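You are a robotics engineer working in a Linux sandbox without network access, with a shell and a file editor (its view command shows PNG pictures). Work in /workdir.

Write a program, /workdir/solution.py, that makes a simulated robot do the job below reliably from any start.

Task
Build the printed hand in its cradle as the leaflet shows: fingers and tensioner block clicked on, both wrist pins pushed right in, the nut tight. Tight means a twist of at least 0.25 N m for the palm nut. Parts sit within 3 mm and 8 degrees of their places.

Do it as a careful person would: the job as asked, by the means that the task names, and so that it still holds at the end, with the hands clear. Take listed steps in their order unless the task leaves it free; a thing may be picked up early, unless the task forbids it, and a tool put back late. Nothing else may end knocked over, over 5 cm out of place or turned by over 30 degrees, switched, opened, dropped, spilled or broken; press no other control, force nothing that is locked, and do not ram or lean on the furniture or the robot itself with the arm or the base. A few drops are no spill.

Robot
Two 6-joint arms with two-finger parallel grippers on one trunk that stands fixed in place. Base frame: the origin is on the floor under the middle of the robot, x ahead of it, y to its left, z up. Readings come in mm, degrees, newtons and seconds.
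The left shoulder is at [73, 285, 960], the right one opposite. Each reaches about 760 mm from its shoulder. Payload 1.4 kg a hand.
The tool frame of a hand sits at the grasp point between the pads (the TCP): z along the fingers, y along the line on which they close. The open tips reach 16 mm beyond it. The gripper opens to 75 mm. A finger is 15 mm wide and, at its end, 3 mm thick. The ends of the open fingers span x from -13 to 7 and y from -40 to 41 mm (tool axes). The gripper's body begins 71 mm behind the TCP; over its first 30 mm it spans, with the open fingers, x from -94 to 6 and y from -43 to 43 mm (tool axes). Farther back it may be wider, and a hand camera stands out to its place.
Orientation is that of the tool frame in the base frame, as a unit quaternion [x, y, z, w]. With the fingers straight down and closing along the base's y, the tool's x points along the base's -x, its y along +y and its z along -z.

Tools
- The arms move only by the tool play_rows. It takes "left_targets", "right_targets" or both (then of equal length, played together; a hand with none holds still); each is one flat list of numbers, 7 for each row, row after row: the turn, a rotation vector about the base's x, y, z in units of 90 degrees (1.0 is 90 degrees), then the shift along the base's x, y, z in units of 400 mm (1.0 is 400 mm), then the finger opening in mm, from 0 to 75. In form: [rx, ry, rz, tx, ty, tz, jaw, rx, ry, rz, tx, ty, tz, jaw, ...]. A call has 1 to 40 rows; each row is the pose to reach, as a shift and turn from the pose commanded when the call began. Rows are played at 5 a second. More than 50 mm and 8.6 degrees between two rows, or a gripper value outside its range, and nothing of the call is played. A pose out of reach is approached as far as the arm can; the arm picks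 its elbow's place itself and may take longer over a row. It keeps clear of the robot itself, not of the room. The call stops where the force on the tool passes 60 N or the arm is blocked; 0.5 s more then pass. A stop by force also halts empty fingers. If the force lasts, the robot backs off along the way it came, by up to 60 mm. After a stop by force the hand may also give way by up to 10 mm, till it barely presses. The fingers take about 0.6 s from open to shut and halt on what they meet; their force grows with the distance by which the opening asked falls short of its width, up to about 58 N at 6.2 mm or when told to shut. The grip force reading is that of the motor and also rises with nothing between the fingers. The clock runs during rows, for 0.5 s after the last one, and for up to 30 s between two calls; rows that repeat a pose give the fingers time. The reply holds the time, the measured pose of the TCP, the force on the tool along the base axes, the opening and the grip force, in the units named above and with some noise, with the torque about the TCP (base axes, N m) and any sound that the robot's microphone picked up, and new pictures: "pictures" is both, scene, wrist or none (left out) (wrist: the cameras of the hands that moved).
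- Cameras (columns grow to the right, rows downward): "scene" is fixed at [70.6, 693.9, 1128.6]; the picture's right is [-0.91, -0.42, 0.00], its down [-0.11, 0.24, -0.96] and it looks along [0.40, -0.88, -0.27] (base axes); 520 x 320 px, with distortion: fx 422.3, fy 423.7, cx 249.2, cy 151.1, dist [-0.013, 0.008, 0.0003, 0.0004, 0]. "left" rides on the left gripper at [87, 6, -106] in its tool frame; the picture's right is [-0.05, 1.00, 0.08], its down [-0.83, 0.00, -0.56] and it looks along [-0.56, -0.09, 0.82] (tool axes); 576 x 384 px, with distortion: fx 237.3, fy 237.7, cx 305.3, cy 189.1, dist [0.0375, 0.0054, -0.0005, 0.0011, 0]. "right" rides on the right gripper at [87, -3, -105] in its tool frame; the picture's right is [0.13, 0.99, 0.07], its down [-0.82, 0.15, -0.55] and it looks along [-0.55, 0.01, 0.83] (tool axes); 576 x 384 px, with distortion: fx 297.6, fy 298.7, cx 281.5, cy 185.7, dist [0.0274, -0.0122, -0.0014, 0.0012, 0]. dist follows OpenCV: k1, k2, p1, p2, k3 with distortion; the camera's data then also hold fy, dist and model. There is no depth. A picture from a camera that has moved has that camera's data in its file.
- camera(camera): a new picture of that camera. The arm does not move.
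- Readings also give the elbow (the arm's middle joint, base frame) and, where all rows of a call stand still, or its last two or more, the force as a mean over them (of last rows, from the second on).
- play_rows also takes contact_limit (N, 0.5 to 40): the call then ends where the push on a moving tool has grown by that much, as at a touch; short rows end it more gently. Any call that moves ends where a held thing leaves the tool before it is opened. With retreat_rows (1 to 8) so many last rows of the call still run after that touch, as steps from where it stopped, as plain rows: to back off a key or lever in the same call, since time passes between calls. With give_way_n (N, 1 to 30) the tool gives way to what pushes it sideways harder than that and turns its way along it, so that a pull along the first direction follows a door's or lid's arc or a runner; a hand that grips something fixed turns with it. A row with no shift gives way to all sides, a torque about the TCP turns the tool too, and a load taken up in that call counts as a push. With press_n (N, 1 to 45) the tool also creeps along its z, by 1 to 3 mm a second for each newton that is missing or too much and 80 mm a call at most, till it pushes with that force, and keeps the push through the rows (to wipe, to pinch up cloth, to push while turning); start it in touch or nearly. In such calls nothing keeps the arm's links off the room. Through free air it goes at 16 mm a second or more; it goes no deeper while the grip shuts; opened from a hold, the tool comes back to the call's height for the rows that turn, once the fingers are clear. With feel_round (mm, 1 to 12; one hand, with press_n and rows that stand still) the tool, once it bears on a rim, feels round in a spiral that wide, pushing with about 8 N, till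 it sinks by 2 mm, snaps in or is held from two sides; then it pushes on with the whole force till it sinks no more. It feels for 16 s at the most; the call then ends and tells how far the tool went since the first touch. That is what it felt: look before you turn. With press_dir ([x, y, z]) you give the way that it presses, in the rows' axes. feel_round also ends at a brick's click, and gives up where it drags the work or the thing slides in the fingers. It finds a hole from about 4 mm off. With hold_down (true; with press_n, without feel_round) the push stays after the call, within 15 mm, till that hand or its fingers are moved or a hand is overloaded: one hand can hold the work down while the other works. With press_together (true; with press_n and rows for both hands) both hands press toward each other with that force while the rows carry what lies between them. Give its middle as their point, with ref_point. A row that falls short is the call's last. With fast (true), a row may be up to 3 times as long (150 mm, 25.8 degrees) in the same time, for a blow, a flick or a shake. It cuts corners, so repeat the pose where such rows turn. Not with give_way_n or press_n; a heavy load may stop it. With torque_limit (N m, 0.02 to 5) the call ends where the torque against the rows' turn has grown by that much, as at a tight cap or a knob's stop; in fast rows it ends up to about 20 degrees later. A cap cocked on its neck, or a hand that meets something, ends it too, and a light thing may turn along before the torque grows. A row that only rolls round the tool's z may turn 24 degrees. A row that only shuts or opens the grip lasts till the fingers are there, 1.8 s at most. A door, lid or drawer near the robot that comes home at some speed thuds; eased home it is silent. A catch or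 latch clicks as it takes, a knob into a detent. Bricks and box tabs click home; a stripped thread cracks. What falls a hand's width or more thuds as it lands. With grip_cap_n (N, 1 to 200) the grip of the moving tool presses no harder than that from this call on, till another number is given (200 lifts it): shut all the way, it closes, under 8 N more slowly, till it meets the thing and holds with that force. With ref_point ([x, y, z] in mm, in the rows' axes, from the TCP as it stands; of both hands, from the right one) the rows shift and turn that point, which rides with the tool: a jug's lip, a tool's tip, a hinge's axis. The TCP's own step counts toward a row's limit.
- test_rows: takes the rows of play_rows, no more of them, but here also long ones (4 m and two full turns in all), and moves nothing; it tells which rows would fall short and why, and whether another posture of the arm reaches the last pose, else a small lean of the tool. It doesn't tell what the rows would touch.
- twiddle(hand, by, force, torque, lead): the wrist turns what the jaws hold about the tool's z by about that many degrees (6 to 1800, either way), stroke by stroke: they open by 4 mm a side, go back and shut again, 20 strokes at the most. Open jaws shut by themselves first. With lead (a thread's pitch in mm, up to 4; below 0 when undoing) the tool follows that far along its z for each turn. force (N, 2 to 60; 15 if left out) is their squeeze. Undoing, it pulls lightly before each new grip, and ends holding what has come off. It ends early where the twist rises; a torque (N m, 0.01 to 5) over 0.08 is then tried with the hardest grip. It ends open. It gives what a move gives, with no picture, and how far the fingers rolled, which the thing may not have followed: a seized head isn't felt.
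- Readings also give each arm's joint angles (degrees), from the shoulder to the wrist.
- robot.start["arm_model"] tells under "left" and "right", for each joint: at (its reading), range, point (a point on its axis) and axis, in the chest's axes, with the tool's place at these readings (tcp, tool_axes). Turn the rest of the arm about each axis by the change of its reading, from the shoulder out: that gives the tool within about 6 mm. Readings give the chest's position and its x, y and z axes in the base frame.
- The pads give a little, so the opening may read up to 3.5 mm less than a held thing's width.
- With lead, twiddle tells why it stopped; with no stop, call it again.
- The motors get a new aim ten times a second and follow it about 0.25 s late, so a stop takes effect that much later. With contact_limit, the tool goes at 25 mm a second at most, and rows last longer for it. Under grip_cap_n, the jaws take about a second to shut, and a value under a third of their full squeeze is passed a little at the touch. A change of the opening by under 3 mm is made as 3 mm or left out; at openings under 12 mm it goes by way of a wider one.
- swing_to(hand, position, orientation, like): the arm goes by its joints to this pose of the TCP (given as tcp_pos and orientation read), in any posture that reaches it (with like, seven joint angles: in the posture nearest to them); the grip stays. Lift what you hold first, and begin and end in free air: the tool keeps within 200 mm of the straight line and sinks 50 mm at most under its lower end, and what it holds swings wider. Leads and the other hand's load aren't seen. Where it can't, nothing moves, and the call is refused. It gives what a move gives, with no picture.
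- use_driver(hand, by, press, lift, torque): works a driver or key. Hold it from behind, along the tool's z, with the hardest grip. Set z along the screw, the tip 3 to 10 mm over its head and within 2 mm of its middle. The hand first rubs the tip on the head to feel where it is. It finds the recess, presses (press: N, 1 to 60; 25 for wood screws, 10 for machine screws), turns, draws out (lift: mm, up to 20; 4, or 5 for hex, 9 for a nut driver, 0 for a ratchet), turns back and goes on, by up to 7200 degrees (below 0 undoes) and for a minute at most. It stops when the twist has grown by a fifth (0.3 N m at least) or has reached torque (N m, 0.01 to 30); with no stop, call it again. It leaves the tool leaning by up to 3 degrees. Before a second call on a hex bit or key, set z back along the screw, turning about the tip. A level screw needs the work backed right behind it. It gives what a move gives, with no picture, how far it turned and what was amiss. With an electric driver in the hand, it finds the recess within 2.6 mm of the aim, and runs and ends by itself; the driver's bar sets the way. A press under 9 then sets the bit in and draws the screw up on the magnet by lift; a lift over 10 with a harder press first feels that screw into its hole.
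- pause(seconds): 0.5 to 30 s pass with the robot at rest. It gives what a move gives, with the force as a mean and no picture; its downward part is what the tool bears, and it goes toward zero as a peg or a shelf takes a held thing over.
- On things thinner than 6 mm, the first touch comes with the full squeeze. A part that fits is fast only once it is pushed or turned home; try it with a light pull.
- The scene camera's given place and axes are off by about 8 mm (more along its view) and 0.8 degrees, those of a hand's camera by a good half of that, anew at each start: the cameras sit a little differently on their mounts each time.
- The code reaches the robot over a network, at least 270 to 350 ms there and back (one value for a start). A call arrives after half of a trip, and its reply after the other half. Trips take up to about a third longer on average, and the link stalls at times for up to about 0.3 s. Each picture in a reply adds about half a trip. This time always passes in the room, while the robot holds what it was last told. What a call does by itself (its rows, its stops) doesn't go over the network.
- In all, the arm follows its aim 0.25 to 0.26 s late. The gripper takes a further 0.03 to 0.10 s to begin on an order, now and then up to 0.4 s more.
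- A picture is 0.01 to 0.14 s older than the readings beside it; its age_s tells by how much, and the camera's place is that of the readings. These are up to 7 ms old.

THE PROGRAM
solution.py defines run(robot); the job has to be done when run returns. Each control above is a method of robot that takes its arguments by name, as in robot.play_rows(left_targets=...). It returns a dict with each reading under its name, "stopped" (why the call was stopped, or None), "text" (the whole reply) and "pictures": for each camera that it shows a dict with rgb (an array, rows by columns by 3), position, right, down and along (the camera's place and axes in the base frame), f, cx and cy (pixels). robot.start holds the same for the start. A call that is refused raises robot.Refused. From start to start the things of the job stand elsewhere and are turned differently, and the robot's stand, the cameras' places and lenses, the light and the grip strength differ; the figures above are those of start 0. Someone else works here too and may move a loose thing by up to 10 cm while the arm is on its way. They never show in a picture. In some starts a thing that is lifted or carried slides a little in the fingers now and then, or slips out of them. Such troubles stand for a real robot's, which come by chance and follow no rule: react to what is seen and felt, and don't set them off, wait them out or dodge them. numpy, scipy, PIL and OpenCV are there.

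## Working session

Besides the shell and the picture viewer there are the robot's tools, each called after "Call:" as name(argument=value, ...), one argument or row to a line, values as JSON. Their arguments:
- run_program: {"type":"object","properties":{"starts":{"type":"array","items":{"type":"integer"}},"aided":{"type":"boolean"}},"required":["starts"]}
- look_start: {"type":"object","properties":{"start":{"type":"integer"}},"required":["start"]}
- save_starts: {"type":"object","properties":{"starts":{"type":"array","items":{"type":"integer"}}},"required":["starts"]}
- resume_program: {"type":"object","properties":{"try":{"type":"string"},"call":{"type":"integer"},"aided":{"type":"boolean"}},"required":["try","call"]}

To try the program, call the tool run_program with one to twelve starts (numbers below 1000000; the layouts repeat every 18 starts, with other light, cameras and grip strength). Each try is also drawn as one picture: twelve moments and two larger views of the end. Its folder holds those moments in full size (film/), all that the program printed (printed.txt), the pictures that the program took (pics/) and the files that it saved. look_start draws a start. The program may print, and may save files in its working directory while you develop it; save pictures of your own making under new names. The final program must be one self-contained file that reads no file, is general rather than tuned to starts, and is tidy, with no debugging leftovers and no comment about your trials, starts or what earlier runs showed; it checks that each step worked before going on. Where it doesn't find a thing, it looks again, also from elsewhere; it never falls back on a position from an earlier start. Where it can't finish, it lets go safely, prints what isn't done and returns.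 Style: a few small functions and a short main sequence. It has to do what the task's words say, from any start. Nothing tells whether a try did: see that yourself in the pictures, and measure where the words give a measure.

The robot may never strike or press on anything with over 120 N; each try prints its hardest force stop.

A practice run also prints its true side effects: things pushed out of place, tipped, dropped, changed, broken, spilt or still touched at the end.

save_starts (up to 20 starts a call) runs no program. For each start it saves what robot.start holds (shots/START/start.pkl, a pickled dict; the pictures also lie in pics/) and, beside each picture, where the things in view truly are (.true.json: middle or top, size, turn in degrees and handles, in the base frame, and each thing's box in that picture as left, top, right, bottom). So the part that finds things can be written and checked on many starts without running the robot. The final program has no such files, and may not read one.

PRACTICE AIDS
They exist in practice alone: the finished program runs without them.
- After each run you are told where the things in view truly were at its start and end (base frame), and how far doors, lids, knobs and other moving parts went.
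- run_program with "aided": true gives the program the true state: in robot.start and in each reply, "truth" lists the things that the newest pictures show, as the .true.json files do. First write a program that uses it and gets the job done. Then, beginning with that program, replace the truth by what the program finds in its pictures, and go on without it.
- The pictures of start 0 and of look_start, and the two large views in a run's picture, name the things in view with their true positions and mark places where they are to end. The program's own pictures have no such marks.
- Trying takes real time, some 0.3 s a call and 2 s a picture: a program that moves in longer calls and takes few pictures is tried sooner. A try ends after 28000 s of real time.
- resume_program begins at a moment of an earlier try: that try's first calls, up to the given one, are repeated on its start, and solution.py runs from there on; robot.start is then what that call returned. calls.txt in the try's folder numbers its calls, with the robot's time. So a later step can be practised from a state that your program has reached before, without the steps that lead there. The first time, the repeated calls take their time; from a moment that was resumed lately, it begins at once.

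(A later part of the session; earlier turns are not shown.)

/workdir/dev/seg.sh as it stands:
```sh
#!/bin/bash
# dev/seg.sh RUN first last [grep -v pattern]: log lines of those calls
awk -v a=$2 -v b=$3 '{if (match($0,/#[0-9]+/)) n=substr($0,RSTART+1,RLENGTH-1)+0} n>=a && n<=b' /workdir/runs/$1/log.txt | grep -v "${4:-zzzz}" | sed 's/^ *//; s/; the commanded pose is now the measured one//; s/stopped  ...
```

Call:
run_program(
  starts=[109,112,114,115,117,118,119,121,122,123,124,125],
  aided=true,
)

```text
start 109: the program ran to its end; ended at 1843 s after 1007 calls; force stops 0; side effects: none; picture: runs/039_start109/film.png
truly, at the start (base frame, mm): printed palm middle [526.0, 55.0, 759.0], turned 24.0 degrees; tendon bar middle [325.0, -771.0, 749.0], turned -58.0 degrees; palm cover middle [404.0, -52.0, 746.0], turned 110.0 degrees; forearm cuff middle [261.0, -108.0, 766.0], turned -160.0 degrees; wrist pin middle [498.0, -200.0, 750.0], turned -92.0 degrees; wrist pin middle [574.0, -555.0, 750.0], turned -153.0 degrees; thumb link middle [294.0, -557.0, 750.0], turned 59.0 degrees; thumb tip middle [419.0, -398.0, 750.0], turned -61.0 degrees; finger link middle [490.0, -539.0, 750.0], turned -102.0 degrees; finger tip middle [334.0, -511.0, 750.0], turned 101.0 degrees; finger link middle [531.0, -105.0, 750.0], turned 21.0 degrees; finger tip middle [271.0, 54.0, 750.0], turned 104.0 degrees; finger link middle [571.0, -446.0, 750.0], turned 23.0 degrees; finger tip middle [223.0, -268.0, 750.0], turned 76.0 degrees; finger link middle [238.0, -629.0, 750.0], turned -89.0 degrees; finger tip middle [309.0, 128.0, 750.0], turned 14.0 degrees
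truly, at the end (base frame, mm): printed palm middle [399.0, -275.0, 778.0], turned -84.0 degrees; palm cover middle [390.0, -286.0, 784.0], turned -84.0 degrees; forearm cuff middle [316.0, -295.0, 785.0], turned -84.0 degrees; wrist pin middle [360.0, -325.0, 773.0], turned -109.0 degrees; thumb link middle [401.0, -219.0, 769.0], turned -84.0 degrees; finger link middle [455.0, -240.0, 769.0], turned -85.0 degrees; finger tip middle [488.0, -231.0, 769.0], turned -84.0 degrees; finger link middle [464.0, -265.0, 769.0], turned -84.0 degrees; finger tip middle [502.0, -259.0, 769.0], turned -84.0 degrees; finger link middle [464.0, -291.0, 769.0], turned -84.0 degrees; finger tip middle [500.0, -290.0, 769.0], turned -84.0 degrees; finger link middle [457.0, -318.0, 769.0], turned -83.0 degrees; finger tip middle [486.0, -320.0, 769.0], turned -82.0 degrees; palm nut middle [379.0, -287.0, 793.0], turned -51.0 degrees; tensioner block middle [309.0, -296.0, 807.0], turned 97.0 degrees; switch board middle [327.0, 768.0, 752.0], turned -87.0 degrees

start 112: the program ran to its end; ended at 2051 s after 1128 calls; force stops 0; side effects: none; picture: runs/039_start112/film.png
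truly, at the start (base frame, mm): printed palm middle [333.0, -132.0, 751.0], turned -114.0 degrees; tendon bar middle [477.0, -723.0, 740.0], turned 11.0 degrees; palm cover middle [441.0, -150.0, 738.0], turned -167.0 degrees; forearm cuff middle [503.0, 75.0, 758.0], turned -28.0 degrees; wrist pin middle [249.0, -320.0, 741.0], turned -95.0 degrees; wrist pin middle [480.0, -540.0, 741.0], turned -86.0 degrees; thumb link middle [347.0, -649.0, 742.0], turned 29.0 degrees; thumb tip middle [396.0, -587.0, 742.0], turned -146.0 degrees; finger link middle [237.0, -588.0, 742.0], turned 119.0 degrees; finger tip middle [543.0, -458.0, 742.0], turned -100.0 degrees; finger link middle [486.0, -25.0, 742.0], turned 104.0 degrees; finger tip middle [262.0, -414.0, 742.0], turned -25.0 degrees; finger link middle [446.0, -539.0, 742.0], turned 170.0 degrees; finger tip middle [574.0, -234.0, 742.0], turned 152.0 degrees; finger link middle [542.0, -109.0, 742.0], turned -150.0 degrees; finger tip middle [464.0, -483.0, 742.0], turned -63.0 degrees
truly, at the end (base frame, mm): printed palm middle [444.0, -339.0, 771.0], turned -92.0 degrees; palm cover middle [434.0, -349.0, 777.0], turned -92.0 degrees; forearm cuff middle [356.0, -348.0, 778.0], turned -91.0 degrees; wrist pin middle [399.0, -312.0, 765.0], turned 108.0 degrees; thumb link middle [455.0, -281.0, 761.0], turned -91.0 degrees; thumb tip middle [475.0, -261.0, 761.0], turned -91.0 degrees; finger link middle [508.0, -311.0, 761.0], turned -91.0 degrees; finger tip middle [545.0, -306.0, 761.0], turned -92.0 degrees; finger link middle [515.0, -338.0, 761.0], turned -91.0 degrees; finger tip middle [555.0, -337.0, 761.0], turned -91.0 degrees; finger link middle [511.0, -366.0, 761.0], turned -92.0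 degrees; finger tip middle [548.0, -370.0, 761.0], turned -93.0 degrees; finger link middle [499.0, -393.0, 761.0], turned -93.0 degrees; finger tip middle [529.0, -400.0, 761.0], turned -92.0 degrees; palm nut middle [422.0, -349.0, 787.0], turned -84.0 degrees; tensioner block middle [348.0, -348.0, 801.0], turned 88.0 degrees

start 114: the program ran to its end; ended at 4758 s after 2301 calls; force stops 0; side effects: the hand isn't clear of hand nut; picture: runs/039_start114/film.png
truly, at the start (base frame, mm): printed palm middle [398.0, -82.0, 766.0], turned 105.0 degrees; tendon bar middle [691.0, -341.0, 756.0], turned 20.0 degrees; palm cover middle [519.0, -45.0, 753.0], turned 7.0 degrees; forearm cuff middle [686.0, 97.0, 773.0], turned -155.0 degrees; wrist pin middle [409.0, -552.0, 757.0], turned -38.0 degrees; wrist pin middle [452.0, -574.0, 757.0], turned 21.0 degrees; thumb link middle [390.0, -367.0, 757.0], turned 36.0 degrees; thumb tip middle [639.0, -59.0, 757.0], turned -40.0 degrees; finger link middle [548.0, -345.0, 757.0], turned 75.0 degrees; finger tip middle [421.0, -643.0, 757.0], turned 96.0 degrees; finger link middle [649.0, -586.0, 757.0], turned -147.0 degrees; finger tip middle [430.0, 90.0, 757.0], turned -89.0 degrees; finger link middle [623.0, -493.0, 757.0], turned -12.0 degrees; finger tip middle [510.0, -449.0, 757.0], turned 175.0 degrees; finger link middle [366.0, 149.0, 757.0], turned -14.0 degrees; finger tip middle [631.0, -126.0, 757.0], turned 12.0 degrees
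truly, at the end (base frame, mm): printed palm middle [526.0, -236.0, 785.0], turned -87.0 degrees; palm cover middle [517.0, -247.0, 791.0], turned -86.0 degrees; forearm cuff middle [686.0, 97.0, 773.0], turned -155.0 degrees; wrist pin middle [409.0, -552.0, 757.0], turned -38.0 degrees; wrist pin middle [452.0, -574.0, 757.0], turned 21.0 degrees; thumb link middle [533.0, -179.0, 776.0], turned -87.0 degrees; thumb tip middle [550.0, -159.0, 776.0], turned -85.0 degrees; finger link middle [591.0, -228.0, 776.0], turned -92.0 degrees; finger tip middle [421.0, -643.0, 757.0], turned 96.0 degrees; finger link middle [649.0, -586.0, 757.0], turned -147.0 degrees; finger tip middle [430.0, 90.0, 757.0], turned -89.0 degrees; finger link middle [592.0, -256.0, 776.0], turned -88.0 degrees; finger tip middle [628.0, -257.0, 776.0], turned -88.0 degrees; finger link middle [583.0, -283.0, 776.0], turned -88.0 degrees; finger tip middle [611.0, -287.0, 776.0], turned -88.0 degrees; palm nut middle [512.0, -270.0, 801.0], turned 158.0 degrees

start 115: the program ran to its end; ended at 1992 s after 1038 calls; force stops 0; side effects: none; picture: runs/039_start115/film.png
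truly, at the start (base frame, mm): printed palm middle [414.0, 459.0, 764.0], turned 179.0 degrees; tendon bar middle [352.0, 36.0, 752.0], turned 95.0 degrees; palm cover middle [496.0, 575.0, 750.0], turned -6.0 degrees; forearm cuff middle [567.0, 650.0, 772.0], turned 78.0 degrees; wrist pin middle [443.0, 107.0, 753.0], turned 125.0 degrees; wrist pin middle [270.0, -13.0, 753.0], turned -49.0 degrees; thumb link middle [596.0, 154.0, 754.0], turned -89.0 degrees; thumb tip middle [391.0, 548.0, 754.0], turned 59.0 degrees; finger link middle [311.0, 553.0, 754.0], turned -124.0 degrees; finger tip middle [580.0, 84.0, 754.0], turned 154.0 degrees; finger link middle [289.0, -132.0, 754.0], turned -167.0 degrees; finger tip middle [294.0, 84.0, 754.0], turned 28.0 degrees; finger link middle [626.0, 247.0, 754.0], turned 33.0 degrees; finger tip middle [615.0, -30.0, 754.0], turned 42.0 degrees; finger link middle [270.0, 354.0, 754.0], turned 12.0 degrees; finger tip middle [636.0, 367.0, 754.0], turned -144.0 degrees
truly, at the end (base frame, mm): printed palm middle [462.0, 246.0, 785.0], turned -95.0 degrees; palm cover middle [450.0, 236.0, 792.0], turned -95.0 degrees; forearm cuff middle [366.0, 243.0, 793.0], turned -94.0 degrees; wrist pin middle [408.0, 199.0, 779.0], turned -162.0 degrees; wrist pin middle [414.0, 279.0, 779.0], turned -105.0 degrees; thumb link middle [477.0, 308.0, 775.0], turned -95.0 degrees; thumb tip middle [500.0, 327.0, 775.0], turned -96.0 degrees; finger link middle [532.0, 273.0, 775.0], turned -95.0 degrees; finger tip middle [572.0, 275.0, 775.0], turned -95.0 degrees; finger link middle [537.0, 243.0, 775.0], turned -95.0 degrees; finger tip middle [580.0, 241.0, 775.0], turned -95.0 degrees; finger link middle [531.0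, 213.0, 775.0], turned -95.0 degrees; finger tip middle [571.0, 207.0, 775.0], turned -95.0 degrees; finger link middle [517.0, 185.0, 775.0], turned -95.0 degrees; finger tip middle [549.0, 176.0, 775.0], turned -96.0 degrees; palm nut middle [437.0, 237.0, 803.0], turned -179.0 degrees

start 117: the program ran to its end; ended at 1985 s after 1099 calls; force stops 0; side effects: none; picture: runs/039_start117/film.png
truly, at the start (base frame, mm): printed palm middle [366.0, -105.0, 765.0], turned 5.0 degrees; tendon bar middle [563.0, -69.0, 755.0], turned 132.0 degrees; palm cover middle [456.0, -137.0, 753.0], turned -80.0 degrees; forearm cuff middle [667.0, 8.0, 772.0], turned 1.0 degrees; wrist pin middle [396.0, -693.0, 756.0], turned 30.0 degrees; wrist pin middle [598.0, -440.0, 756.0], turned -96.0 degrees; thumb link middle [642.0, -145.0, 756.0], turned -34.0 degrees; thumb tip middle [424.0, -535.0, 756.0], turned 96.0 degrees; finger link middle [548.0, 78.0, 756.0], turned -24.0 degrees; finger tip middle [301.0, -529.0, 756.0], turned 94.0 degrees; finger link middle [500.0, -602.0, 756.0], turned -173.0 degrees; finger tip middle [373.0, -460.0, 756.0], turned -11.0 degrees; finger link middle [510.0, -147.0, 756.0], turned 15.0 degrees; finger tip middle [410.0, 10.0, 756.0], turned -51.0 degrees; finger link middle [487.0, -746.0, 756.0], turned 175.0 degrees; finger tip middle [526.0, -506.0, 756.0], turned 79.0 degrees
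truly, at the end (base frame, mm): printed palm middle [493.0, -325.0, 784.0], turned -92.0 degrees; tendon bar middle [494.0, -335.0, 777.0], turned 92.0 degrees; palm cover middle [483.0, -335.0, 790.0], turned -92.0 degrees; forearm cuff middle [410.0, -333.0, 791.0], turned -92.0 degrees; wrist pin middle [451.0, -300.0, 779.0], turned 166.0 degrees; wrist pin middle [449.0, -368.0, 779.0], turned 20.0 degrees; finger link middle [554.0, -298.0, 775.0], turned -93.0 degrees; finger tip middle [588.0, -294.0, 775.0], turned -92.0 degrees; finger link middle [560.0, -324.0, 775.0], turned -91.0 degrees; finger tip middle [598.0, -323.0, 775.0], turned -92.0 degrees; finger link middle [556.0, -350.0, 775.0], turned -92.0 degrees; finger tip middle [592.0, -353.0, 775.0], turned -92.0 degrees; finger link middle [545.0, -376.0, 775.0], turned -92.0 degrees; finger tip middle [573.0, -382.0, 775.0], turned -92.0 degrees; palm nut middle [472.0, -334.0, 799.0], turned -113.0 degrees; tensioner block middle [403.0, -333.0, 813.0], turned 88.0 degrees

start 118: the program ran to its end; ended at 3298 s after 1623 calls; force stops 8, the hardest at 64 N; side effects: none; picture: runs/039_start118/film.png
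truly, at the start (base frame, mm): printed palm middle [605.0, -47.0, 762.0], turned -68.0 degrees; tendon bar middle [449.0, -140.0, 750.0], turned 168.0 degrees; palm cover middle [477.0, -20.0, 748.0], turned -9.0 degrees; forearm cuff middle [294.0, -138.0, 770.0], turned -167.0 degrees; wrist pin middle [500.0, 141.0, 751.0], turned -151.0 degrees; wrist pin middle [499.0, -465.0, 751.0], turned -78.0 degrees; thumb link middle [604.0, -208.0, 752.0], turned -29.0 degrees; thumb tip middle [370.0, -629.0, 752.0], turned -7.0 degrees; finger link middle [491.0, -591.0, 752.0], turned 25.0 degrees; finger tip middle [381.0, -460.0, 752.0], turned 132.0 degrees; finger link middle [328.0, -531.0, 752.0], turned -73.0 degrees; finger tip middle [433.0, -693.0, 752.0], turned 72.0 degrees; finger link middle [305.0, -673.0, 752.0], turned 62.0 degrees; finger tip middle [336.0, -23.0, 752.0], turned 113.0 degrees; finger link middle [256.0, -367.0, 752.0], turned -160.0 degrees; finger tip middle [266.0, 20.0, 752.0], turned -61.0 degrees
truly, at the end (base frame, mm): printed palm middle [464.0, -298.0, 784.0], turned -84.0 degrees; palm cover middle [453.0, -311.0, 790.0], turned -84.0 degrees; forearm cuff middle [370.0, -319.0, 792.0], turned -84.0 degrees; wrist pin middle [420.0, -353.0, 778.0], turned -166.0 degrees; thumb link middle [467.0, -233.0, 773.0], turned -83.0 degrees; thumb tip middle [485.0, -209.0, 773.0], turned -82.0 degrees; finger link middle [529.0, -257.0, 773.0], turned -83.0 degrees; finger tip middle [567.0, -246.0, 773.0], turned -84.0 degrees; finger link middle [540.0, -286.0, 773.0], turned -83.0 degrees; finger tip middle [583.0, -279.0, 773.0], turned -84.0 degrees; finger link middle [540.0, -317.0, 773.0], turned -85.0 degrees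; finger tip middle [581.0, -316.0, 773.0], turned -85.0 degrees; finger link middle [532.0, -348.0, 773.0], turned -84.0 degrees; finger tip middle [565.0, -350.0, 773.0], turned -83.0 degrees; palm nut middle [441.0, -312.0, 802.0], turned 129.0 degrees; tensioner block middle [361.0, -320.0, 817.0], turned -82.0 degrees

start 119: the program ran to its end; ended at 2639 s after 1344 calls; force stops 0; side effects: none; picture: runs/039_start119/film.png
truly, at the start (base frame, mm): printed palm middle [455.0, 415.0, 753.0], turned -83.0 degrees; tendon bar middle [308.0, -347.0, 743.0], turned 175.0 degrees; palm cover middle [646.0, 356.0, 740.0], turned 1.0 degrees; forearm cuff middle [615.0, 526.0, 761.0], turned -130.0 degrees; wrist pin middle [587.0, 41.0, 744.0], turned 164.0 degrees; wrist pin middle [460.0, -6.0, 744.0], turned -176.0 degrees; thumb link middle [452.0, -183.0, 744.0], turned 127.0 degrees; thumb tip middle [692.0, 251.0, 744.0], turned 155.0 degrees; finger link middle [462.0, 300.0, 744.0], turned 54.0 degrees; finger tip middle [549.0, -33.0, 744.0], turned -177.0 degrees; finger link middle [318.0, -200.0, 744.0], turned 51.0 degrees; finger tip middle [530.0, -150.0, 744.0], turned -62.0 degrees; finger link middle [460.0, -257.0, 744.0], turned 50.0 degrees; finger tip middle [380.0, 40.0, 744.0], turned 25.0 degrees; finger link middle [515.0, 560.0, 744.0], turned -19.0 degrees; finger tip middle [549.0, 384.0, 744.0], turned -22.0 degrees
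truly, at the end (base frame, mm): printed palm middle [526.0, 157.0, 773.0], turned -97.0 degrees; palm cover middle [514.0, 147.0, 780.0], turned -97.0 degrees; forearm cuff middle [438.0, 156.0, 781.0], turned -96.0 degrees; wrist pin middle [484.0, 188.0, 768.0], turned 126.0 degrees; wrist pin middle [476.0, 115.0, 768.0], turned 160.0 degrees; thumb link middle [543.0, 215.0, 764.0], turned -97.0 degrees; thumb tip middle [565.0, 232.0, 764.0], turned -97.0 degrees; finger link middle [594.0, 180.0, 764.0], turned -98.0 degrees; finger tip middle [631.0, 180.0, 764.0], turned -97.0 degrees; finger link middle [597.0, 151.0, 764.0], turned -97.0 degrees; finger tip middle [638.0, 148.0, 764.0], turned -97.0 degrees; finger link middle [591.0, 123.0, 764.0], turned -98.0 degrees; finger tip middle [628.0, 116.0, 764.0], turned -98.0 degrees; finger link middle [576.0, 97.0, 764.0], turned -98.0 degrees; finger tip middle [606.0, 88.0, 764.0], turned -99.0 degrees; palm nut middle [503.0, 149.0, 790.0], turned -65.0 degrees

start 121: the program ran to its end; ended at 1687 s after 908 calls; force stops 0; side effects: none; picture: runs/039_start121/film.png
truly, at the start (base frame, mm): printed palm middle [351.0, -94.0, 760.0], turned -90.0 degrees; tendon bar middle [355.0, -458.0, 749.0], turned -38.0 degrees; palm cover middle [548.0, -84.0, 747.0], turned 4.0 degrees; forearm cuff middle [532.0, 47.0, 768.0], turned -88.0 degrees; wrist pin middle [243.0, -324.0, 750.0], turned -164.0 degrees; wrist pin middle [245.0, -252.0, 750.0], turned 129.0 degrees; thumb link middle [516.0, -695.0, 751.0], turned 87.0 degrees; thumb tip middle [482.0, -123.0, 751.0], turned -75.0 degrees; finger link middle [394.0, -654.0, 751.0], turned 128.0 degrees; finger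 tip middle [306.0, 124.0, 751.0], turned -153.0 degrees; finger link middle [503.0, -596.0, 751.0], turned -89.0 degrees; finger tip middle [414.0, 15.0, 751.0], turned 52.0 degrees; finger link middle [251.0, -5.0, 751.0], turned -31.0 degrees; finger tip middle [473.0, -477.0, 751.0], turned 149.0 degrees; finger link middle [311.0, -504.0, 751.0], turned -96.0 degrees; finger tip middle [574.0, -188.0, 751.0], turned 0.0 degrees
truly, at the end (base frame, mm): forearm cuff middle [354.0, -332.0, 788.0], turned -90.0 degrees; finger link middle [508.0, -289.0, 771.0], turned -90.0 degrees; finger tip middle [545.0, -284.0, 771.0], turned -89.0 degrees; finger link middle [515.0, -317.0, 771.0], turned -91.0 degrees; finger tip middle [556.0, -316.0, 771.0], turned -92.0 degrees; finger link middle [512.0, -346.0, 771.0], turned -90.0 degrees; finger tip middle [550.0, -348.0, 771.0], turned -91.0 degrees; finger link middle [501.0, -373.0, 771.0], turned -90.0 degrees; finger tip middle [532.0, -379.0, 771.0], turned -89.0 degrees; switch board middle [482.0, 725.0, 751.0], turned -93.0 degrees

start 122: the program ran to its end; ended at 4054 s after 2301 calls; force stops 0; side effects: none; picture: runs/039_start122/film.png
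truly, at the start (base frame, mm): printed palm middle [709.0, 534.0, 758.0], turned -54.0 degrees; tendon bar middle [630.0, 581.0, 747.0], turned 151.0 degrees; palm cover middle [540.0, 446.0, 745.0], turned 25.0 degrees; forearm cuff middle [392.0, 460.0, 765.0], turned -19.0 degrees; wrist pin middle [443.0, 0.0, 748.0], turned 60.0 degrees; wrist pin middle [433.0, 122.0, 749.0], turned 95.0 degrees; thumb link middle [499.0, 376.0, 749.0], turned -122.0 degrees; thumb tip middle [617.0, 308.0, 749.0], turned 133.0 degrees; finger link middle [609.0, -66.0, 749.0], turned 20.0 degrees; finger tip middle [291.0, -87.0, 749.0], turned 145.0 degrees; finger link middle [455.0, -94.0, 749.0], turned 138.0 degrees; finger tip middle [300.0, 325.0, 749.0], turned 116.0 degrees; finger link middle [315.0, -201.0, 749.0], turned -106.0 degrees; finger tip middle [420.0, 574.0, 749.0], turned -95.0 degrees; finger link middle [271.0, -14.0, 749.0], turned 56.0 degrees; finger tip middle [601.0, -203.0, 749.0], turned -58.0 degrees
truly, at the end (base frame, mm): printed palm middle [481.0, 220.0, 777.0], turned -92.0 degrees; palm cover middle [470.0, 210.0, 783.0], turned -92.0 degrees; forearm cuff middle [392.0, 460.0, 765.0], turned -19.0 degrees; wrist pin middle [443.0, 0.0, 748.0], turned 60.0 degrees; wrist pin middle [433.0, 122.0, 749.0], turned 95.0 degrees; thumb link middle [493.0, 277.0, 768.0], turned -93.0 degrees; thumb tip middle [512.0, 295.0, 768.0], turned -94.0 degrees; finger link middle [544.0, 247.0, 768.0], turned -93.0 degrees; finger tip middle [579.0, 251.0, 768.0], turned -93.0 degrees; finger link middle [550.0, 221.0, 768.0], turned -92.0 degrees; finger tip middle [589.0, 221.0, 768.0], turned -91.0 degrees; finger link middle [546.0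, 193.0, 768.0], turned -93.0 degrees; finger tip middle [582.0, 189.0, 768.0], turned -93.0 degrees; finger link middle [534.0, 167.0, 768.0], turned -92.0 degrees; finger tip middle [563.0, 161.0, 768.0], turned -93.0 degrees; palm nut middle [434.0, 210.0, 771.0], turned -91.0 degrees

start 123: the program ran to its end; ended at 2256 s after 1159 calls; force stops 0; side effects: none; picture: runs/039_start123/film.png
truly, at the start (base frame, mm): printed palm middle [298.0, -15.0, 754.0], turned -97.0 degrees; tendon bar middle [178.0, -252.0, 742.0], turned -121.0 degrees; palm cover middle [434.0, -4.0, 740.0], turned -112.0 degrees; forearm cuff middle [649.0, -1.0, 762.0], turned -116.0 degrees; wrist pin middle [311.0, 106.0, 743.0], turned -163.0 degrees; wrist pin middle [366.0, -520.0, 743.0], turned 146.0 degrees; thumb link middle [411.0, -544.0, 744.0], turned 82.0 degrees; thumb tip middle [345.0, -412.0, 744.0], turned -3.0 degrees; finger link middle [277.0, -518.0, 744.0], turned 46.0 degrees; finger tip middle [440.0, -461.0, 744.0], turned -38.0 degrees; finger link middle [346.0, -605.0, 744.0], turned 38.0 degrees; finger tip middle [251.0, -570.0, 744.0], turned -110.0 degrees; finger link middle [361.0, 176.0, 744.0], turned 123.0 degrees; finger tip middle [183.0, -187.0, 744.0], turned -128.0 degrees; finger link middle [201.0, -482.0, 744.0], turned 80.0 degrees; finger tip middle [530.0, -236.0, 744.0], turned -14.0 degrees
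truly, at the end (base frame, mm): wrist pin middle [334.0, -331.0, 769.0], turned -22.0 degrees

start 124: the program ran to its end; ended at 2237 s after 1118 calls; force stops 0; side effects: none; picture: runs/039_start124/film.png
truly, at the start (base frame, mm): printed palm middle [345.0, -77.0, 751.0], turned 28.0 degrees; tendon bar middle [472.0, -455.0, 739.0], turned -171.0 degrees; palm cover middle [478.0, -139.0, 737.0], turned 143.0 degrees; forearm cuff middle [697.0, 34.0, 759.0], turned -148.0 degrees; wrist pin middle [557.0, -169.0, 740.0], turned -98.0 degrees; wrist pin middle [545.0, -483.0, 740.0], turned -88.0 degrees; thumb link middle [438.0, 125.0, 741.0], turned 163.0 degrees; thumb tip middle [287.0, -215.0, 741.0], turned 68.0 degrees; finger link middle [404.0, -547.0, 741.0], turned 86.0 degrees; finger tip middle [296.0, -772.0, 741.0], turned -109.0 degrees; finger link middle [522.0, 13.0, 741.0], turned -79.0 degrees; finger tip middle [365.0, -460.0, 741.0], turned 108.0 degrees; finger link middle [592.0, -111.0, 741.0], turned 159.0 degrees; finger tip middle [463.0, -715.0, 741.0], turned 149.0 degrees; finger link middle [531.0, 156.0, 741.0], turned -61.0 degrees; finger tip middle [292.0, -609.0, 741.0], turned -34.0 degrees
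truly, at the end (base frame, mm): printed palm middle [475.0, -333.0, 772.0], turned -94.0 degrees; palm cover middle [463.0, -343.0, 779.0], turned -95.0 degrees; forearm cuff middle [378.0, -338.0, 780.0], turned -94.0 degrees; wrist pin middle [422.0, -381.0, 766.0], turned -26.0 degrees; thumb link middle [489.0, -270.0, 762.0], turned -93.0 degrees; thumb tip middle [511.0, -249.0, 762.0], turned -93.0 degrees; finger link middle [546.0, -304.0, 762.0], turned -94.0 degrees; finger tip middle [585.0, -301.0, 762.0], turned -94.0 degrees; finger link middle [551.0, -334.0, 762.0], turned -94.0 degrees; finger tip middle [595.0, -335.0, 762.0], turned -94.0 degrees; finger link middle [546.0, -365.0, 762.0], turned -94.0 degrees; finger tip middle [587.0, -370.0, 762.0], turned -94.0 degrees; finger link middle [533.0, -394.0, 762.0], turned -93.0 degrees; finger tip middle [565.0, -401.0, 762.0], turned -93.0 degrees; palm nut middle [450.0, -343.0, 790.0], turned 86.0 degrees; tensioner block middle [370.0, -338.0, 806.0], turned 86.0 degrees

start 125: the program ran to its end; ended at 2403 s after 1260 calls; force stops 0; side effects: none; picture: runs/039_start125/film.png
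truly, at the start (base frame, mm): printed palm middle [586.0, 65.0, 755.0], turned 40.0 degrees; tendon bar middle [246.0, -390.0, 743.0], turned 97.0 degrees; palm cover middle [421.0, -118.0, 740.0], turned 127.0 degrees; forearm cuff middle [280.0, -106.0, 763.0], turned -105.0 degrees; wrist pin middle [239.0, -265.0, 744.0], turned 76.0 degrees; wrist pin middle [483.0, -686.0, 744.0], turned -93.0 degrees; thumb link middle [373.0, -13.0, 745.0], turned 165.0 degrees; thumb tip middle [453.0, -497.0, 745.0], turned -82.0 degrees; finger link middle [634.0, -505.0, 745.0], turned -123.0 degrees; finger tip middle [599.0, -441.0, 745.0], turned -160.0 degrees; finger link middle [444.0, -23.0, 745.0], turned -86.0 degrees; finger tip middle [480.0, 58.0, 745.0], turned 57.0 degrees; finger link middle [390.0, -557.0, 745.0], turned 103.0 degrees; finger tip middle [403.0, -620.0, 745.0], turned -177.0 degrees; finger link middle [576.0, -657.0, 745.0], turned -10.0 degrees; finger tip middle [474.0, -582.0, 745.0], turned 58.0 degrees
truly, at the end (base frame, mm): printed palm middle [451.0, -364.0, 776.0], turned -85.0 degrees; palm cover middle [440.0, -376.0, 783.0], turned -85.0 degrees; forearm cuff middle [357.0, -383.0, 784.0], turned -85.0 degrees; wrist pin middle [406.0, -418.0, 770.0], turned -15.0 degrees; wrist pin middle [399.0, -340.0, 770.0], turned -153.0 degrees; thumb link middle [456.0, -299.0, 766.0], turned -85.0 degrees; thumb tip middle [474.0, -275.0, 766.0], turned -86.0 degrees; finger link middle [517.0, -324.0, 766.0], turned -85.0 degrees; finger tip middle [555.0, -314.0, 766.0], turned -84.0 degrees; finger link middle [527.0, -353.0, 766.0], turned -84.0 degrees; finger tip middle [570.0, -346.0, 766.0], turned -84.0 degrees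; finger link middle [526.0, -384.0, 766.0], turned -85.0 degrees; finger tip middle [567.0, -383.0, 766.0], turned -86.0 degrees; finger link middle [517.0, -414.0, 766.0], turned -86.0 degrees; finger tip middle [550.0, -418.0, 766.0], turned -84.0 degrees; palm nut middle [428.0, -377.0, 794.0], turned 146.0 degrees
```

```bash
cd /workdir; python3 dev/brief.py 039 | cut -c1-420; for r in runs/039_start*; do echo "== $r: $(tail -1 $r/log.txt | cut -c1-100)"; grep -E '^[a-z][a-z ]*: ' $r/log.txt | sort | uniq -c | tr '\n' ';' | sed 's/  */ /g'; echo; done
```

```text
109:  | 55 palm <nd was held up>++L. | 127 glsL. | 153 yl+sL. | 204 olsL. | 234 rlsL. | 260 plLs. | 291 gtLs. | 324 yt+Ls. | 372 ot+Ls. | 424 rt+Ls. | 473 ptLs. | 508 tb+L. | 561 coverL. | 593 nutLwwwwwwwwwww. | 786 cuffLL. | 829 fwp?++L. f-0.8 | 892 swp+L. f1.0 s1.5 | 944 tbLBs. f1.5 s2.2t f1.5 s-0.5
112:  | 47 palmL. | 75 gl+LBs. | 143 ylLLBs. | 194 ol+LBsBBs. | 282 rlLBs. | 327 pl+LBs. | 388 gtLBs. | 432 yt+LBs. | 493 otLBs. | 537 rtLBs. | 584 ptLBs. | 625 tbL. | 660 coverL. | 698 nutLwwwwwwwwwww. | 933 cuffL. | 967 fwp+L. f-0.8 | 1016 swpL. f1.2 s0.8 | 1053 tbLBs. f2.0 s1.8t f-0.2 s2.0t f0.2 s0.0
114: NO:red link  | 178 palm+L. | 231 glLBs. | 271 yl+Ls. | 320 ol?++LBBUF < did not click>++LBBUF < did not click>++LBBUF < did not click>++LBBUF < did not click>++LBBUF < did not click> FAIL < was not found> < was not found> < was not found> < was not found> < was not found> FAIL | 1550 pl+sL. | 1594 gt+LB(pop)Bs. | 1673 ytLBBBBBBUF < did not click>+LBBs. | 1875 pt+LBs. | 1932 tb+L. | 1982 coverL. | 2009 nut+Lwwwww
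115:  | 40 palmL. | 70 glLBs. | 118 yl?++LBs. | 180 olsL. | 210 rlLs. | 238 plLBs. | 281 gt+Ls. | 330 yt+Ls. | 391 ot+Ls. | 447 rt+Ls. | 490 pt+LLs. | 550 tbL. | 579 coverL. | 607 nut+Lwwwwwwwwww. | 817 cuff+L. | 867 fwp+L. f0.8 | 915 swpL. f3.2 s-0.2t f0.2 s0.2 | 966 tbLBs. f0.5 s1.0t f0.8 s0.8t f0.5 s1.0
117:  | 60 palmL. | 89 gl+LBs. | 149 ylLBs. | 193 olLs. | 224 rl+LBs. | 294 pl+Ls. | 350 gt+Ls. | 402 ytLs. | 434 otLs. | 469 rt+Ls. | 519 ptLs. | 555 tbL. | 584 coverL. | 617 nut+Lwwwwwwwwwwwww. | 890 cuff+L. | 946 fwp+L. f1.0 | 994 swpL. f1.5 s1.5 | 1029 tbLBs. f1.8 s1.5t f0.2 s1.8t f0.8 s-0.5
118:  | 41 palmL. | 77 gl?+LBs. | 125 yl+LBs. | 186 olLs. | 214 rl+Ls. | 268 pl+LBs. | 331 gt+LBs. | 400 yt+LB(pop). | 474 ot+LB(pop)BsBsB(pop)BBbBbBs. | 629 rtLB(pop)BsB(pop)BsBBBsB(pop)Bs. | 786 pt+LBBsBsB(pop)BBbBsBsBbBs. | 966 tbL. | 1002 coverL. | 1034 nutLwwwwwwwww. | 1203 cuffLL. | 1250 fwp+L. f-0.2 | 1314 swp+L. f0.2 s2.5t f1.0 s-1.0 | 1378 tbLBBB(pop)bBBBBsB(pop)B(pop)bBBs. f2.8 s2.2t f1.2 s2.0t f1.8 s-0.5t 
119:  | 41 palmL. | 73 glLBbBUF < did not click>+LBs. | 193 yl+LBs. | 261 ol+LBs. | 327 rl+LBs. | 388 pl+LBs. | 455 gt?+Ls. | 496 yt+Ls. | 555 ot+Ls. | 616 rt+Ls. | 675 ptD <e measured one>?++Ls. | 746 tb+L. | 800 coverL. | 835 nutLwwwwwwwwwwww. | 1076 cuff+L. | 1123 fwp+L. f0.8 | 1189 swp+L. f2.2 s-1.0t f0.2 s-0.5 | 1272 tb?+?+LBs. f0.0 s0.2
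121:  | 46 palmL. | 72 glLBs. | 111 ylLs. | 145 olLs. | 173 rlLs. | 205 pl+Ls. | 254 gtLs. | 286 ytLs. | 316 otLs. | 347 rtLs. | 382 ptLs. | 410 tbL. | 444 coverL. | 475 nut+Lwwwwwwwwwww. | 708 cuffL. | 745 fwp?++L. f-1.0 | 806 swp+L. f1.5 s-0.8 | 852 tbLBs. f2.2 s-1.0t f-0.2 s-0.5
122:  | 70 palm+L. | 117 gl+LBs. | 186 yl+Ls. | 237 ol+Ls. | 296 rl+Ls. | 351 plLs. | 376 gt+sL. | 430 ytLs. | 466 ot+Ls. | 513 rtLs. | 547 pt+Ls. | 596 tb+L. | 647 coverL. | 679 nutLwwwwwwwwwwwwwwwwwwwwwwwwwwwwwwwwwwww < not get tight>wwwwwwwwwwwwwwwwwwwwwwwwwwwwwwwwwwww < not get tight>wwwwwwwwwwwwwwwwwwwwwwwwwwwwwwwwwwww < not get tight>wwwwwwwwwwwwwwwwwwwwwwwwwwwwwwwwwwww < not get tight>wwwwwwwwwwwwwwwwwwwwwwwww
123: NO:second wrist pin  | 136 palmL. | 168 gl+LBs. | 226 yl+LBs. | 287 olD <e measured one>?+++Ls. | 368 rl+?++Ls. | 435 plLs. | 465 gtLs. | 495 yt+Ls. | 542 otsL. | 571 rtLs. | 600 pt+Ls. | 647 tb+L. | 696 coverL. | 723 nutLwwwwwwwwwww. | 919 cuff+L. | 974 fwp+L. f1.2 | 1054 swp+L. f2.5 s-1.0t f-0.8 s-0.5 | 1117 tbLBs. f-1.5 s0.0
124:  | 40 palmL. | 72 gl+LBs. | 140 yl+LBs. | 202 olLBs. | 246 rl+?+LBs. | 310 pl+LBs. | 381 gtLs. | 415 yt+Ls. | 467 ot+Ls. | 515 rtLs. | 545 pt+Ls. | 595 tbL. | 629 coverL. | 656 nutLwwwwwwwwww. | 835 cuff+LL. | 905 fwp+L. f-0.2 | 956 swp+L. f1.5 s-0.5 | 1007 tbLBs. f1.8 s0.2t f-0.8 s0.5t f1.8 s3.8t f2.2 s-0.2t f-0.5 s0.0t f0.5 s0.0
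125:  | 47 palmD(thud) <e measured one>?+?+?? <nd was held up>?++?+L. | 153 gl+LBs. | 220 yl+LBs. | 284 olLBs. | 325 rlLBs. | 372 plLBs. | 415 gt+LBs. | 483 ytLBs. | 533 ot+LBs. | 604 rtLBs. | 658 ptLBs. | 704 tb+L. | 756 coverL. | 792 nut+Lwwwwwwwwwwww. | 1043 cuffLL. | 1100 fwpL. f0.2 | 1132 swp+L. f1.0 s-0.5 | 1185 tbLBs. f1.8 s1.8t f-0.8 s1.8t f-0.5 s0.2
== runs/039_start109: The hand is built.
 1 palm: the hand was held up;
== runs/039_start112: The hand is built.

== runs/039_start114: ENOUGH Error
 5 orange link: it did not click; 5 red link: it was not found; 1 yellow tip: it did not click;
== runs/039_start115: The hand is built.

== runs/039_start117: The hand is built.

== runs/039_start118: The hand is built.

== runs/039_start119: The hand is built.
 1 green link: it did not click; 1 purple tip: stopped in row 5 (left hand): the held thing left the tool; the commanded pose is now the measured one;
== runs/039_start121: The hand is built.

== runs/039_start122: ENOUGH Error
 4 nut: it did not get tight;
== runs/039_start123: The hand is built.
 1 orange link: stopped in row 8 (right hand): the held thing left the tool; the commanded pose is now the measured one;
== runs/039_start124: The hand is built.

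== runs/039_start125: The hand is built.
 1 palm: stopped in row 5 (left hand): the held thing left the tool; the commanded pose is now the measured one; 1 palm: the hand was held up;
```

```bash
cd /workdir && head -22 runs/039_start114/log.txt | cut -c1-230; W=170 dev/seg.sh 039_start114 318 400 | head -30
```

```text
  #47 find purple tip 3v 0.39 [643 -72 750 95 0] | true [-2.6 1.0 -1.1] -40 0
  #54 find red link 3v 0.00 NOT FOUND 
  #63 find red link 3v 0.00 NOT FOUND 
  #83 find red link 8v 0.00 NOT FOUND 
  #91 find red link 3v 0.00 NOT FOUND 
  #98 find red link 3v 0.00 NOT FOUND 
  #117 find red link 8v 0.00 NOT FOUND 
  #124 find red link 3v 0.00 NOT FOUND 
  #133 find red link 3v 0.00 NOT FOUND 
  #140 find tendon bar 3v 0.38 [694 -341 750 -70 0] | true [-2.6 0.0 -0.5] 20 0
  #147 find second wrist pin 3v 0.55 [409 -552 758 -40 0] | true [-1.2 1.3 -0.6] -38 90
  #154 find tensioner block 3v 0.00 NOT FOUND 
  #161 find tensioner block 3v 0.00 NOT FOUND 
  #178 find tensioner block 8v 0.45 [344 -500 750 -95 0] 
STOCK scale 0.881 level 750.3 [505 -247 767 3 0] [734 -265 750 2 0] 0.52 0.31 0.34 0.35 NO:red link 0.35 0.31 0.28 0.33 0.39 0.39 0.38 0.59 0.28 0.61 0.45 0.55 0.45
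#178 t=57 PLAN palm at [419 -67 751 -165 0] left cost 3 w 13 lean 24  relay [434 -25 750 75 0]
  #183 confirm True e=0.66 c=0.75 lat 0.1 ray -0.3 rot 0.2 | true [-0.6 0.7 -1.0] 105 0
  #186 confirm True e=0.66 c=0.75 lat 0.6 ray -0.1 rot 0.2 | true [-0.1 1.1 -1.0] 105 0
  #194 hold w=12.2 e=0.66 c=0.75 lat 0.6 ray -0.9 rot 0.1 [-0.0 0.2 0.0 0.7 -0.0 0.6] | true [-1.0 1.0 0.4] 105 1
  #197 hold w=12.2 e=0.64 c=0.95 lat 0.1 ray -0.8 rot 0.2 [0.2 0.3 -0.0 1.0 0.1 0.3] | true [-0.7 1.5 -0.9] -15 1
#201 t=59 PLAN palm at [434 -25 750 75 0] right cost 4 w 13 lean 6  
  #207 confirm True e=0.67 c=0.82 lat 0.7 ray -0.3 rot 0.4 | true [-0.6 0.5 -0.8] -15 0
#320 RESULT yellow link e=0.72 c=0.31 lat 0.6 ray -2.9 rot 0.5 [0.0 0.0 -0.3 0.5 -0.4 0.1] | true [-2.0 0.7 -0.4] -87 0
#320 FAST yellow link True real=748
#320 t=69 PLAN orange link at [572 -348 749 174 2] right cost 11 w 56 lean 12  relay [509 -380 750 0 0]
#323 confirm True e=0.47 c=0.80 lat 2.4 ray 1.7 rot 1.5 | true [-0.5 -0.3 -0.4] 75 0
#326 confirm False e=0.08 c=0.10 lat 10.5 ray 1.7 rot 3.1 | true [-59.4 -17.3 -0.4] 70 0
#326 find orange link 1v 0.47 [511 -365 750 169 1] | true [-1.0 -0.7 -0.2] 70 0
#326 t=71 PLAN orange link at [511 -365 750 169 1] right cost 0 w 14 lean 12  relay [456 -399 750 -105 0]
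#329 confirm True e=0.57 c=0.65 lat 3.7 ray -2.4 rot 0.8 | true [-4.6 0.6 -0.3] 70 0
#332 confirm True e=0.67 c=0.64 lat 1.0 ray -1.8 rot 3.4 | true [-3.7 0.5 -0.4] 70 0
#336 hold w=14.1 e=0.65 c=0.60 lat 1.1 ray -1.4 rot 3.5 [-0.8 3.2 -0.1 -1.7 0.1 -0.7] | true [-3.1 -0.1 0.3] 70 0
#338 hold w=14.1 e=0.67 c=0.60 lat 0.2 ray 0.2 rot 0.9 [-1.5 3.1 -0.5 -1.7 0.1 -0.7] | true [0.0 -1.4 0.5] 155 3
#342 t=73 PLAN orange link at [456 -399 750 -105 0] right cost 4 w 14 lean 24  
#345 confirm True e=0.61 c=0.78 lat 2.5 ray 0.2 rot 0.8 | true [0.4 1.4 -0.5] 156 0
#348 confirm True e=0.72 c=0.71 lat 0.5 ray -0.2 rot 2.0 | true [0.4 1.5 -0.4] 156 0
#353 hold w=14.1 e=0.67 c=0.73 lat 0.6 ray -0.0 rot 0.8 [0.3 0.3 -0.5 0.1 0.3 0.1] | true [0.2 1.7 -0.3] 156 0
#356 hold w=14.1 e=0.62 c=0.40 lat 0.2 ray 0.2 rot 0.4 [0.0 0.5 -0.4 0.1 0.2 0.2] | true [-3.0 1.8 -0.5] -94 1
#358 hold w=14.1 e=0.64 c=0.33 lat 0.3 ray -0.0 rot 0.8 [-0.1 0.3 -0.2 0.1 0.2 0.2] | true [-2.9 1.7 0.3] -94 1
#367 hold w=14.1 e=0.51 c=0.20 lat 1.4 ray -0.8 rot 2.3 [0.3 0.6 -0.3 0.3 0.2 0.3] | true [-2.6 2.3 -0.1] -94 1
#367 LOWER orange link [-0.4 0.4 -0.2 -0.4 -0.1 -0.0] base [-0.0 -0.2 0.2 0.1 -0.2 0.4]
#368 press 12 [3 -0 14] [0.08 0.05 -0.04] [0.1 0.5 0.1 1.7 -0.6 0.3]
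#373 RESULT orange link e=0.54 c=0.47 lat 2.4 ray 1.8 rot 1.9 [0.1 -0.2 0.5 -2.5 0.3 -0.2] | true [0.7 2.4 -0.1] -94 0
#373 BRIDGE right [72] [5 59 44 72 -26 -71]
#381 press 45 [-9 -0 41] [-0.28 -1.77 -0.06] [-6.6 2.3 3.6 11.8 3.2 5.1]
#382 press 55 [-17 -2 49] [-0.21 -2.07 -0.07] [-6.6 2.2 3.8 14.0 1.6 5.4]
#383 play_rows F=[2.3, 0.3, 0.1] w=72.0 right hand out of reach, approached as far as the arm can: row 6 (row 6: the arm can't take that pose from this posture; short by 
#385 BRIDGE right [51] [3 58 47 64 -30 -62]
#397 press 45 [-10 1 40] [-0.23 -1.25 -0.06] [-5.9 2.1 3.5 12.1 1.8 5.6]
#398 press 55 [-18 -1 50] [-0.15 -1.43 -0.09] [-5.9 1.9 3.6 14.1 -0.3 6.3]
```

```bash
cd /workdir && W=190 dev/seg.sh 039_start122 678 800 | head -30; W=190 dev/seg.sh 039_start114 2008 2301 | head -30
```

```text
#679 RESULT cover e=0.82 c=0.81 lat 1.0 ray -1.3 rot 0.8 [-0.4 -0.1 0.2 -0.1 -0.8 0.2] | true [-0.7 0.5 0.6] -91 0
#679 FAST cover True real=1339
#679 t=159 PLAN nut at [291 90 742 86 1] left cost 1 w 22 lean -1  
#682 confirm True e=0.88 c=0.77 lat 0.2 ray 0.6 rot 0.9 
#685 confirm True e=0.74 c=0.87 lat 0.2 ray -2.4 rot 1.0 
#690 hold w=21.6 e=0.51 c=0.92 lat 1.4 ray -1.2 rot 0.9 [-0.0 -0.8 -0.0 -0.4 -0.1 -0.8] 
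#692 hold w=21.3 e=0.53 c=0.86 lat 0.2 ray -2.5 rot 3.7 [-0.2 2.1 -0.0 -0.8 -0.0 -0.9] 
#697 hold w=21.3 e=0.63 c=0.86 lat 0.2 ray -2.5 rot 1.9 [-0.3 2.9 -0.1 -0.9 -0.1 -0.9] 
#705 hold w=21.3 e=0.54 c=0.89 lat 0.1 ray -2.5 rot 1.4 [-0.1 3.3 -0.1 -0.9 -0.1 -0.9] 
#705 LOWER nut [-0.0 -0.1 0.0 2.2 -0.3 2.2] base [0.1 -0.3 0.9 0.3 -0.5 0.3]
#710 RESULT nut e=0.57 c=0.62 lat 4.2 ray -0.8 rot 0.2 [0.0 0.0 0.0 3.9 -1.3 0.2] 
#719 WIND 0.00 z=37.3 2:0/11
#731 WIND 0.00 z=37.3
#743 WIND 0.00 z=37.3
#753 WIND 0.00 z=37.3
#762 WIND 0.00 z=37.3
#775 WIND 0.00 z=37.3
#786 WIND 0.00 z=37.3
#796 WIND 0.00 z=37.3
#2009 RESULT cover e=0.81 c=0.64 lat 0.9 ray -1.6 rot 1.1 [-0.1 -0.1 0.9 0.1 -0.9 0.2] | true [-0.5 1.5 0.4] -85 0
#2009 FAST cover True real=3648
#2009 t=419 PLAN nut at [419 208 750 97 0] left cost 0 w 22 lean -0  relay [430 20 750 45 0]
#2015 confirm True e=0.80 c=0.78 lat 0.2 ray -0.5 rot 2.4 | true [-0.2 -0.1 -0.3] 131 0
#2018 confirm True e=0.74 c=0.87 lat 0.3 ray -1.0 rot 4.8 | true [0.0 -0.3 -0.3] 131 0
#2022 hold w=21.1 e=0.73 c=0.90 lat 0.7 ray -1.3 rot 4.0 [-0.4 3.3 -0.0 -1.0 -0.1 -0.9] | true [-0.7 0.4 -1.5] 131 0
#2024 hold w=21.1 e=0.72 c=0.92 lat 0.1 ray -2.1 rot 1.8 [-0.5 4.7 0.0 -1.3 0.0 -1.0] 
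#2028 t=432 PLAN nut at [430 20 750 45 0] right cost 1 w 22 lean -0  
#2034 confirm True e=0.85 c=0.65 lat 0.6 ray -0.4 rot 1.8 
#2037 confirm True e=0.78 c=0.86 lat 0.4 ray -3.9 rot 1.1 
#2042 hold w=21.1 e=0.70 c=0.92 lat 0.5 ray -3.3 rot 0.6 [-0.2 -0.5 0.0 -0.4 0.2 -0.5] 
#2044 hold w=21.1 e=0.57 c=0.77 lat 0.2 ray -3.5 rot 0.6 [-0.4 -0.5 0.1 -0.3 0.3 -0.6] 
#2046 hold w=21.1 e=0.51 c=0.48 lat 6.6 ray 0.2 rot 3.6 [-1.1 2.7 0.1 3.9 0.1 2.6] 
#2052 hold w=21.1 e=0.38 c=0.49 lat 0.1 ray 0.1 rot 1.7 [-1.7 3.2 0.1 3.7 -0.1 2.7] 
#2052 LOWER nut [-0.6 1.0 0.2 -0.8 0.9 -2.4] base [0.2 -0.4 0.8 0.3 0.2 0.3]
#2057 RESULT nut e=0.70 c=0.52 lat 4.0 ray -4.9 rot 3.6 [0.0 0.0 0.1 -0.8 3.1 0.3] 
#2070 WIND 0.07 z=37.3 2:6/3 7:7/4 7:4/4 7:7/6 7:3/5 4:5/3
#2081 WIND 0.00 z=37.3
#2089 WIND 0.00 z=37.3
#2101 WIND 0.00 z=37.3
#2113 WIND 0.00 z=37.3
#2124 WIND 0.00 z=37.3
#2132 WIND 0.00 z=37.3
#2144 WIND 0.00 z=37.3
#2152 WIND 0.00 z=37.3
#2163 WIND 0.00 z=37.3
#2177 WIND 0.00 z=37.3
#2189 WIND 0.00 z=37.3
#2198 WIND 0.00 z=37.3
#2208 WIND 0.00 z=37.3
```

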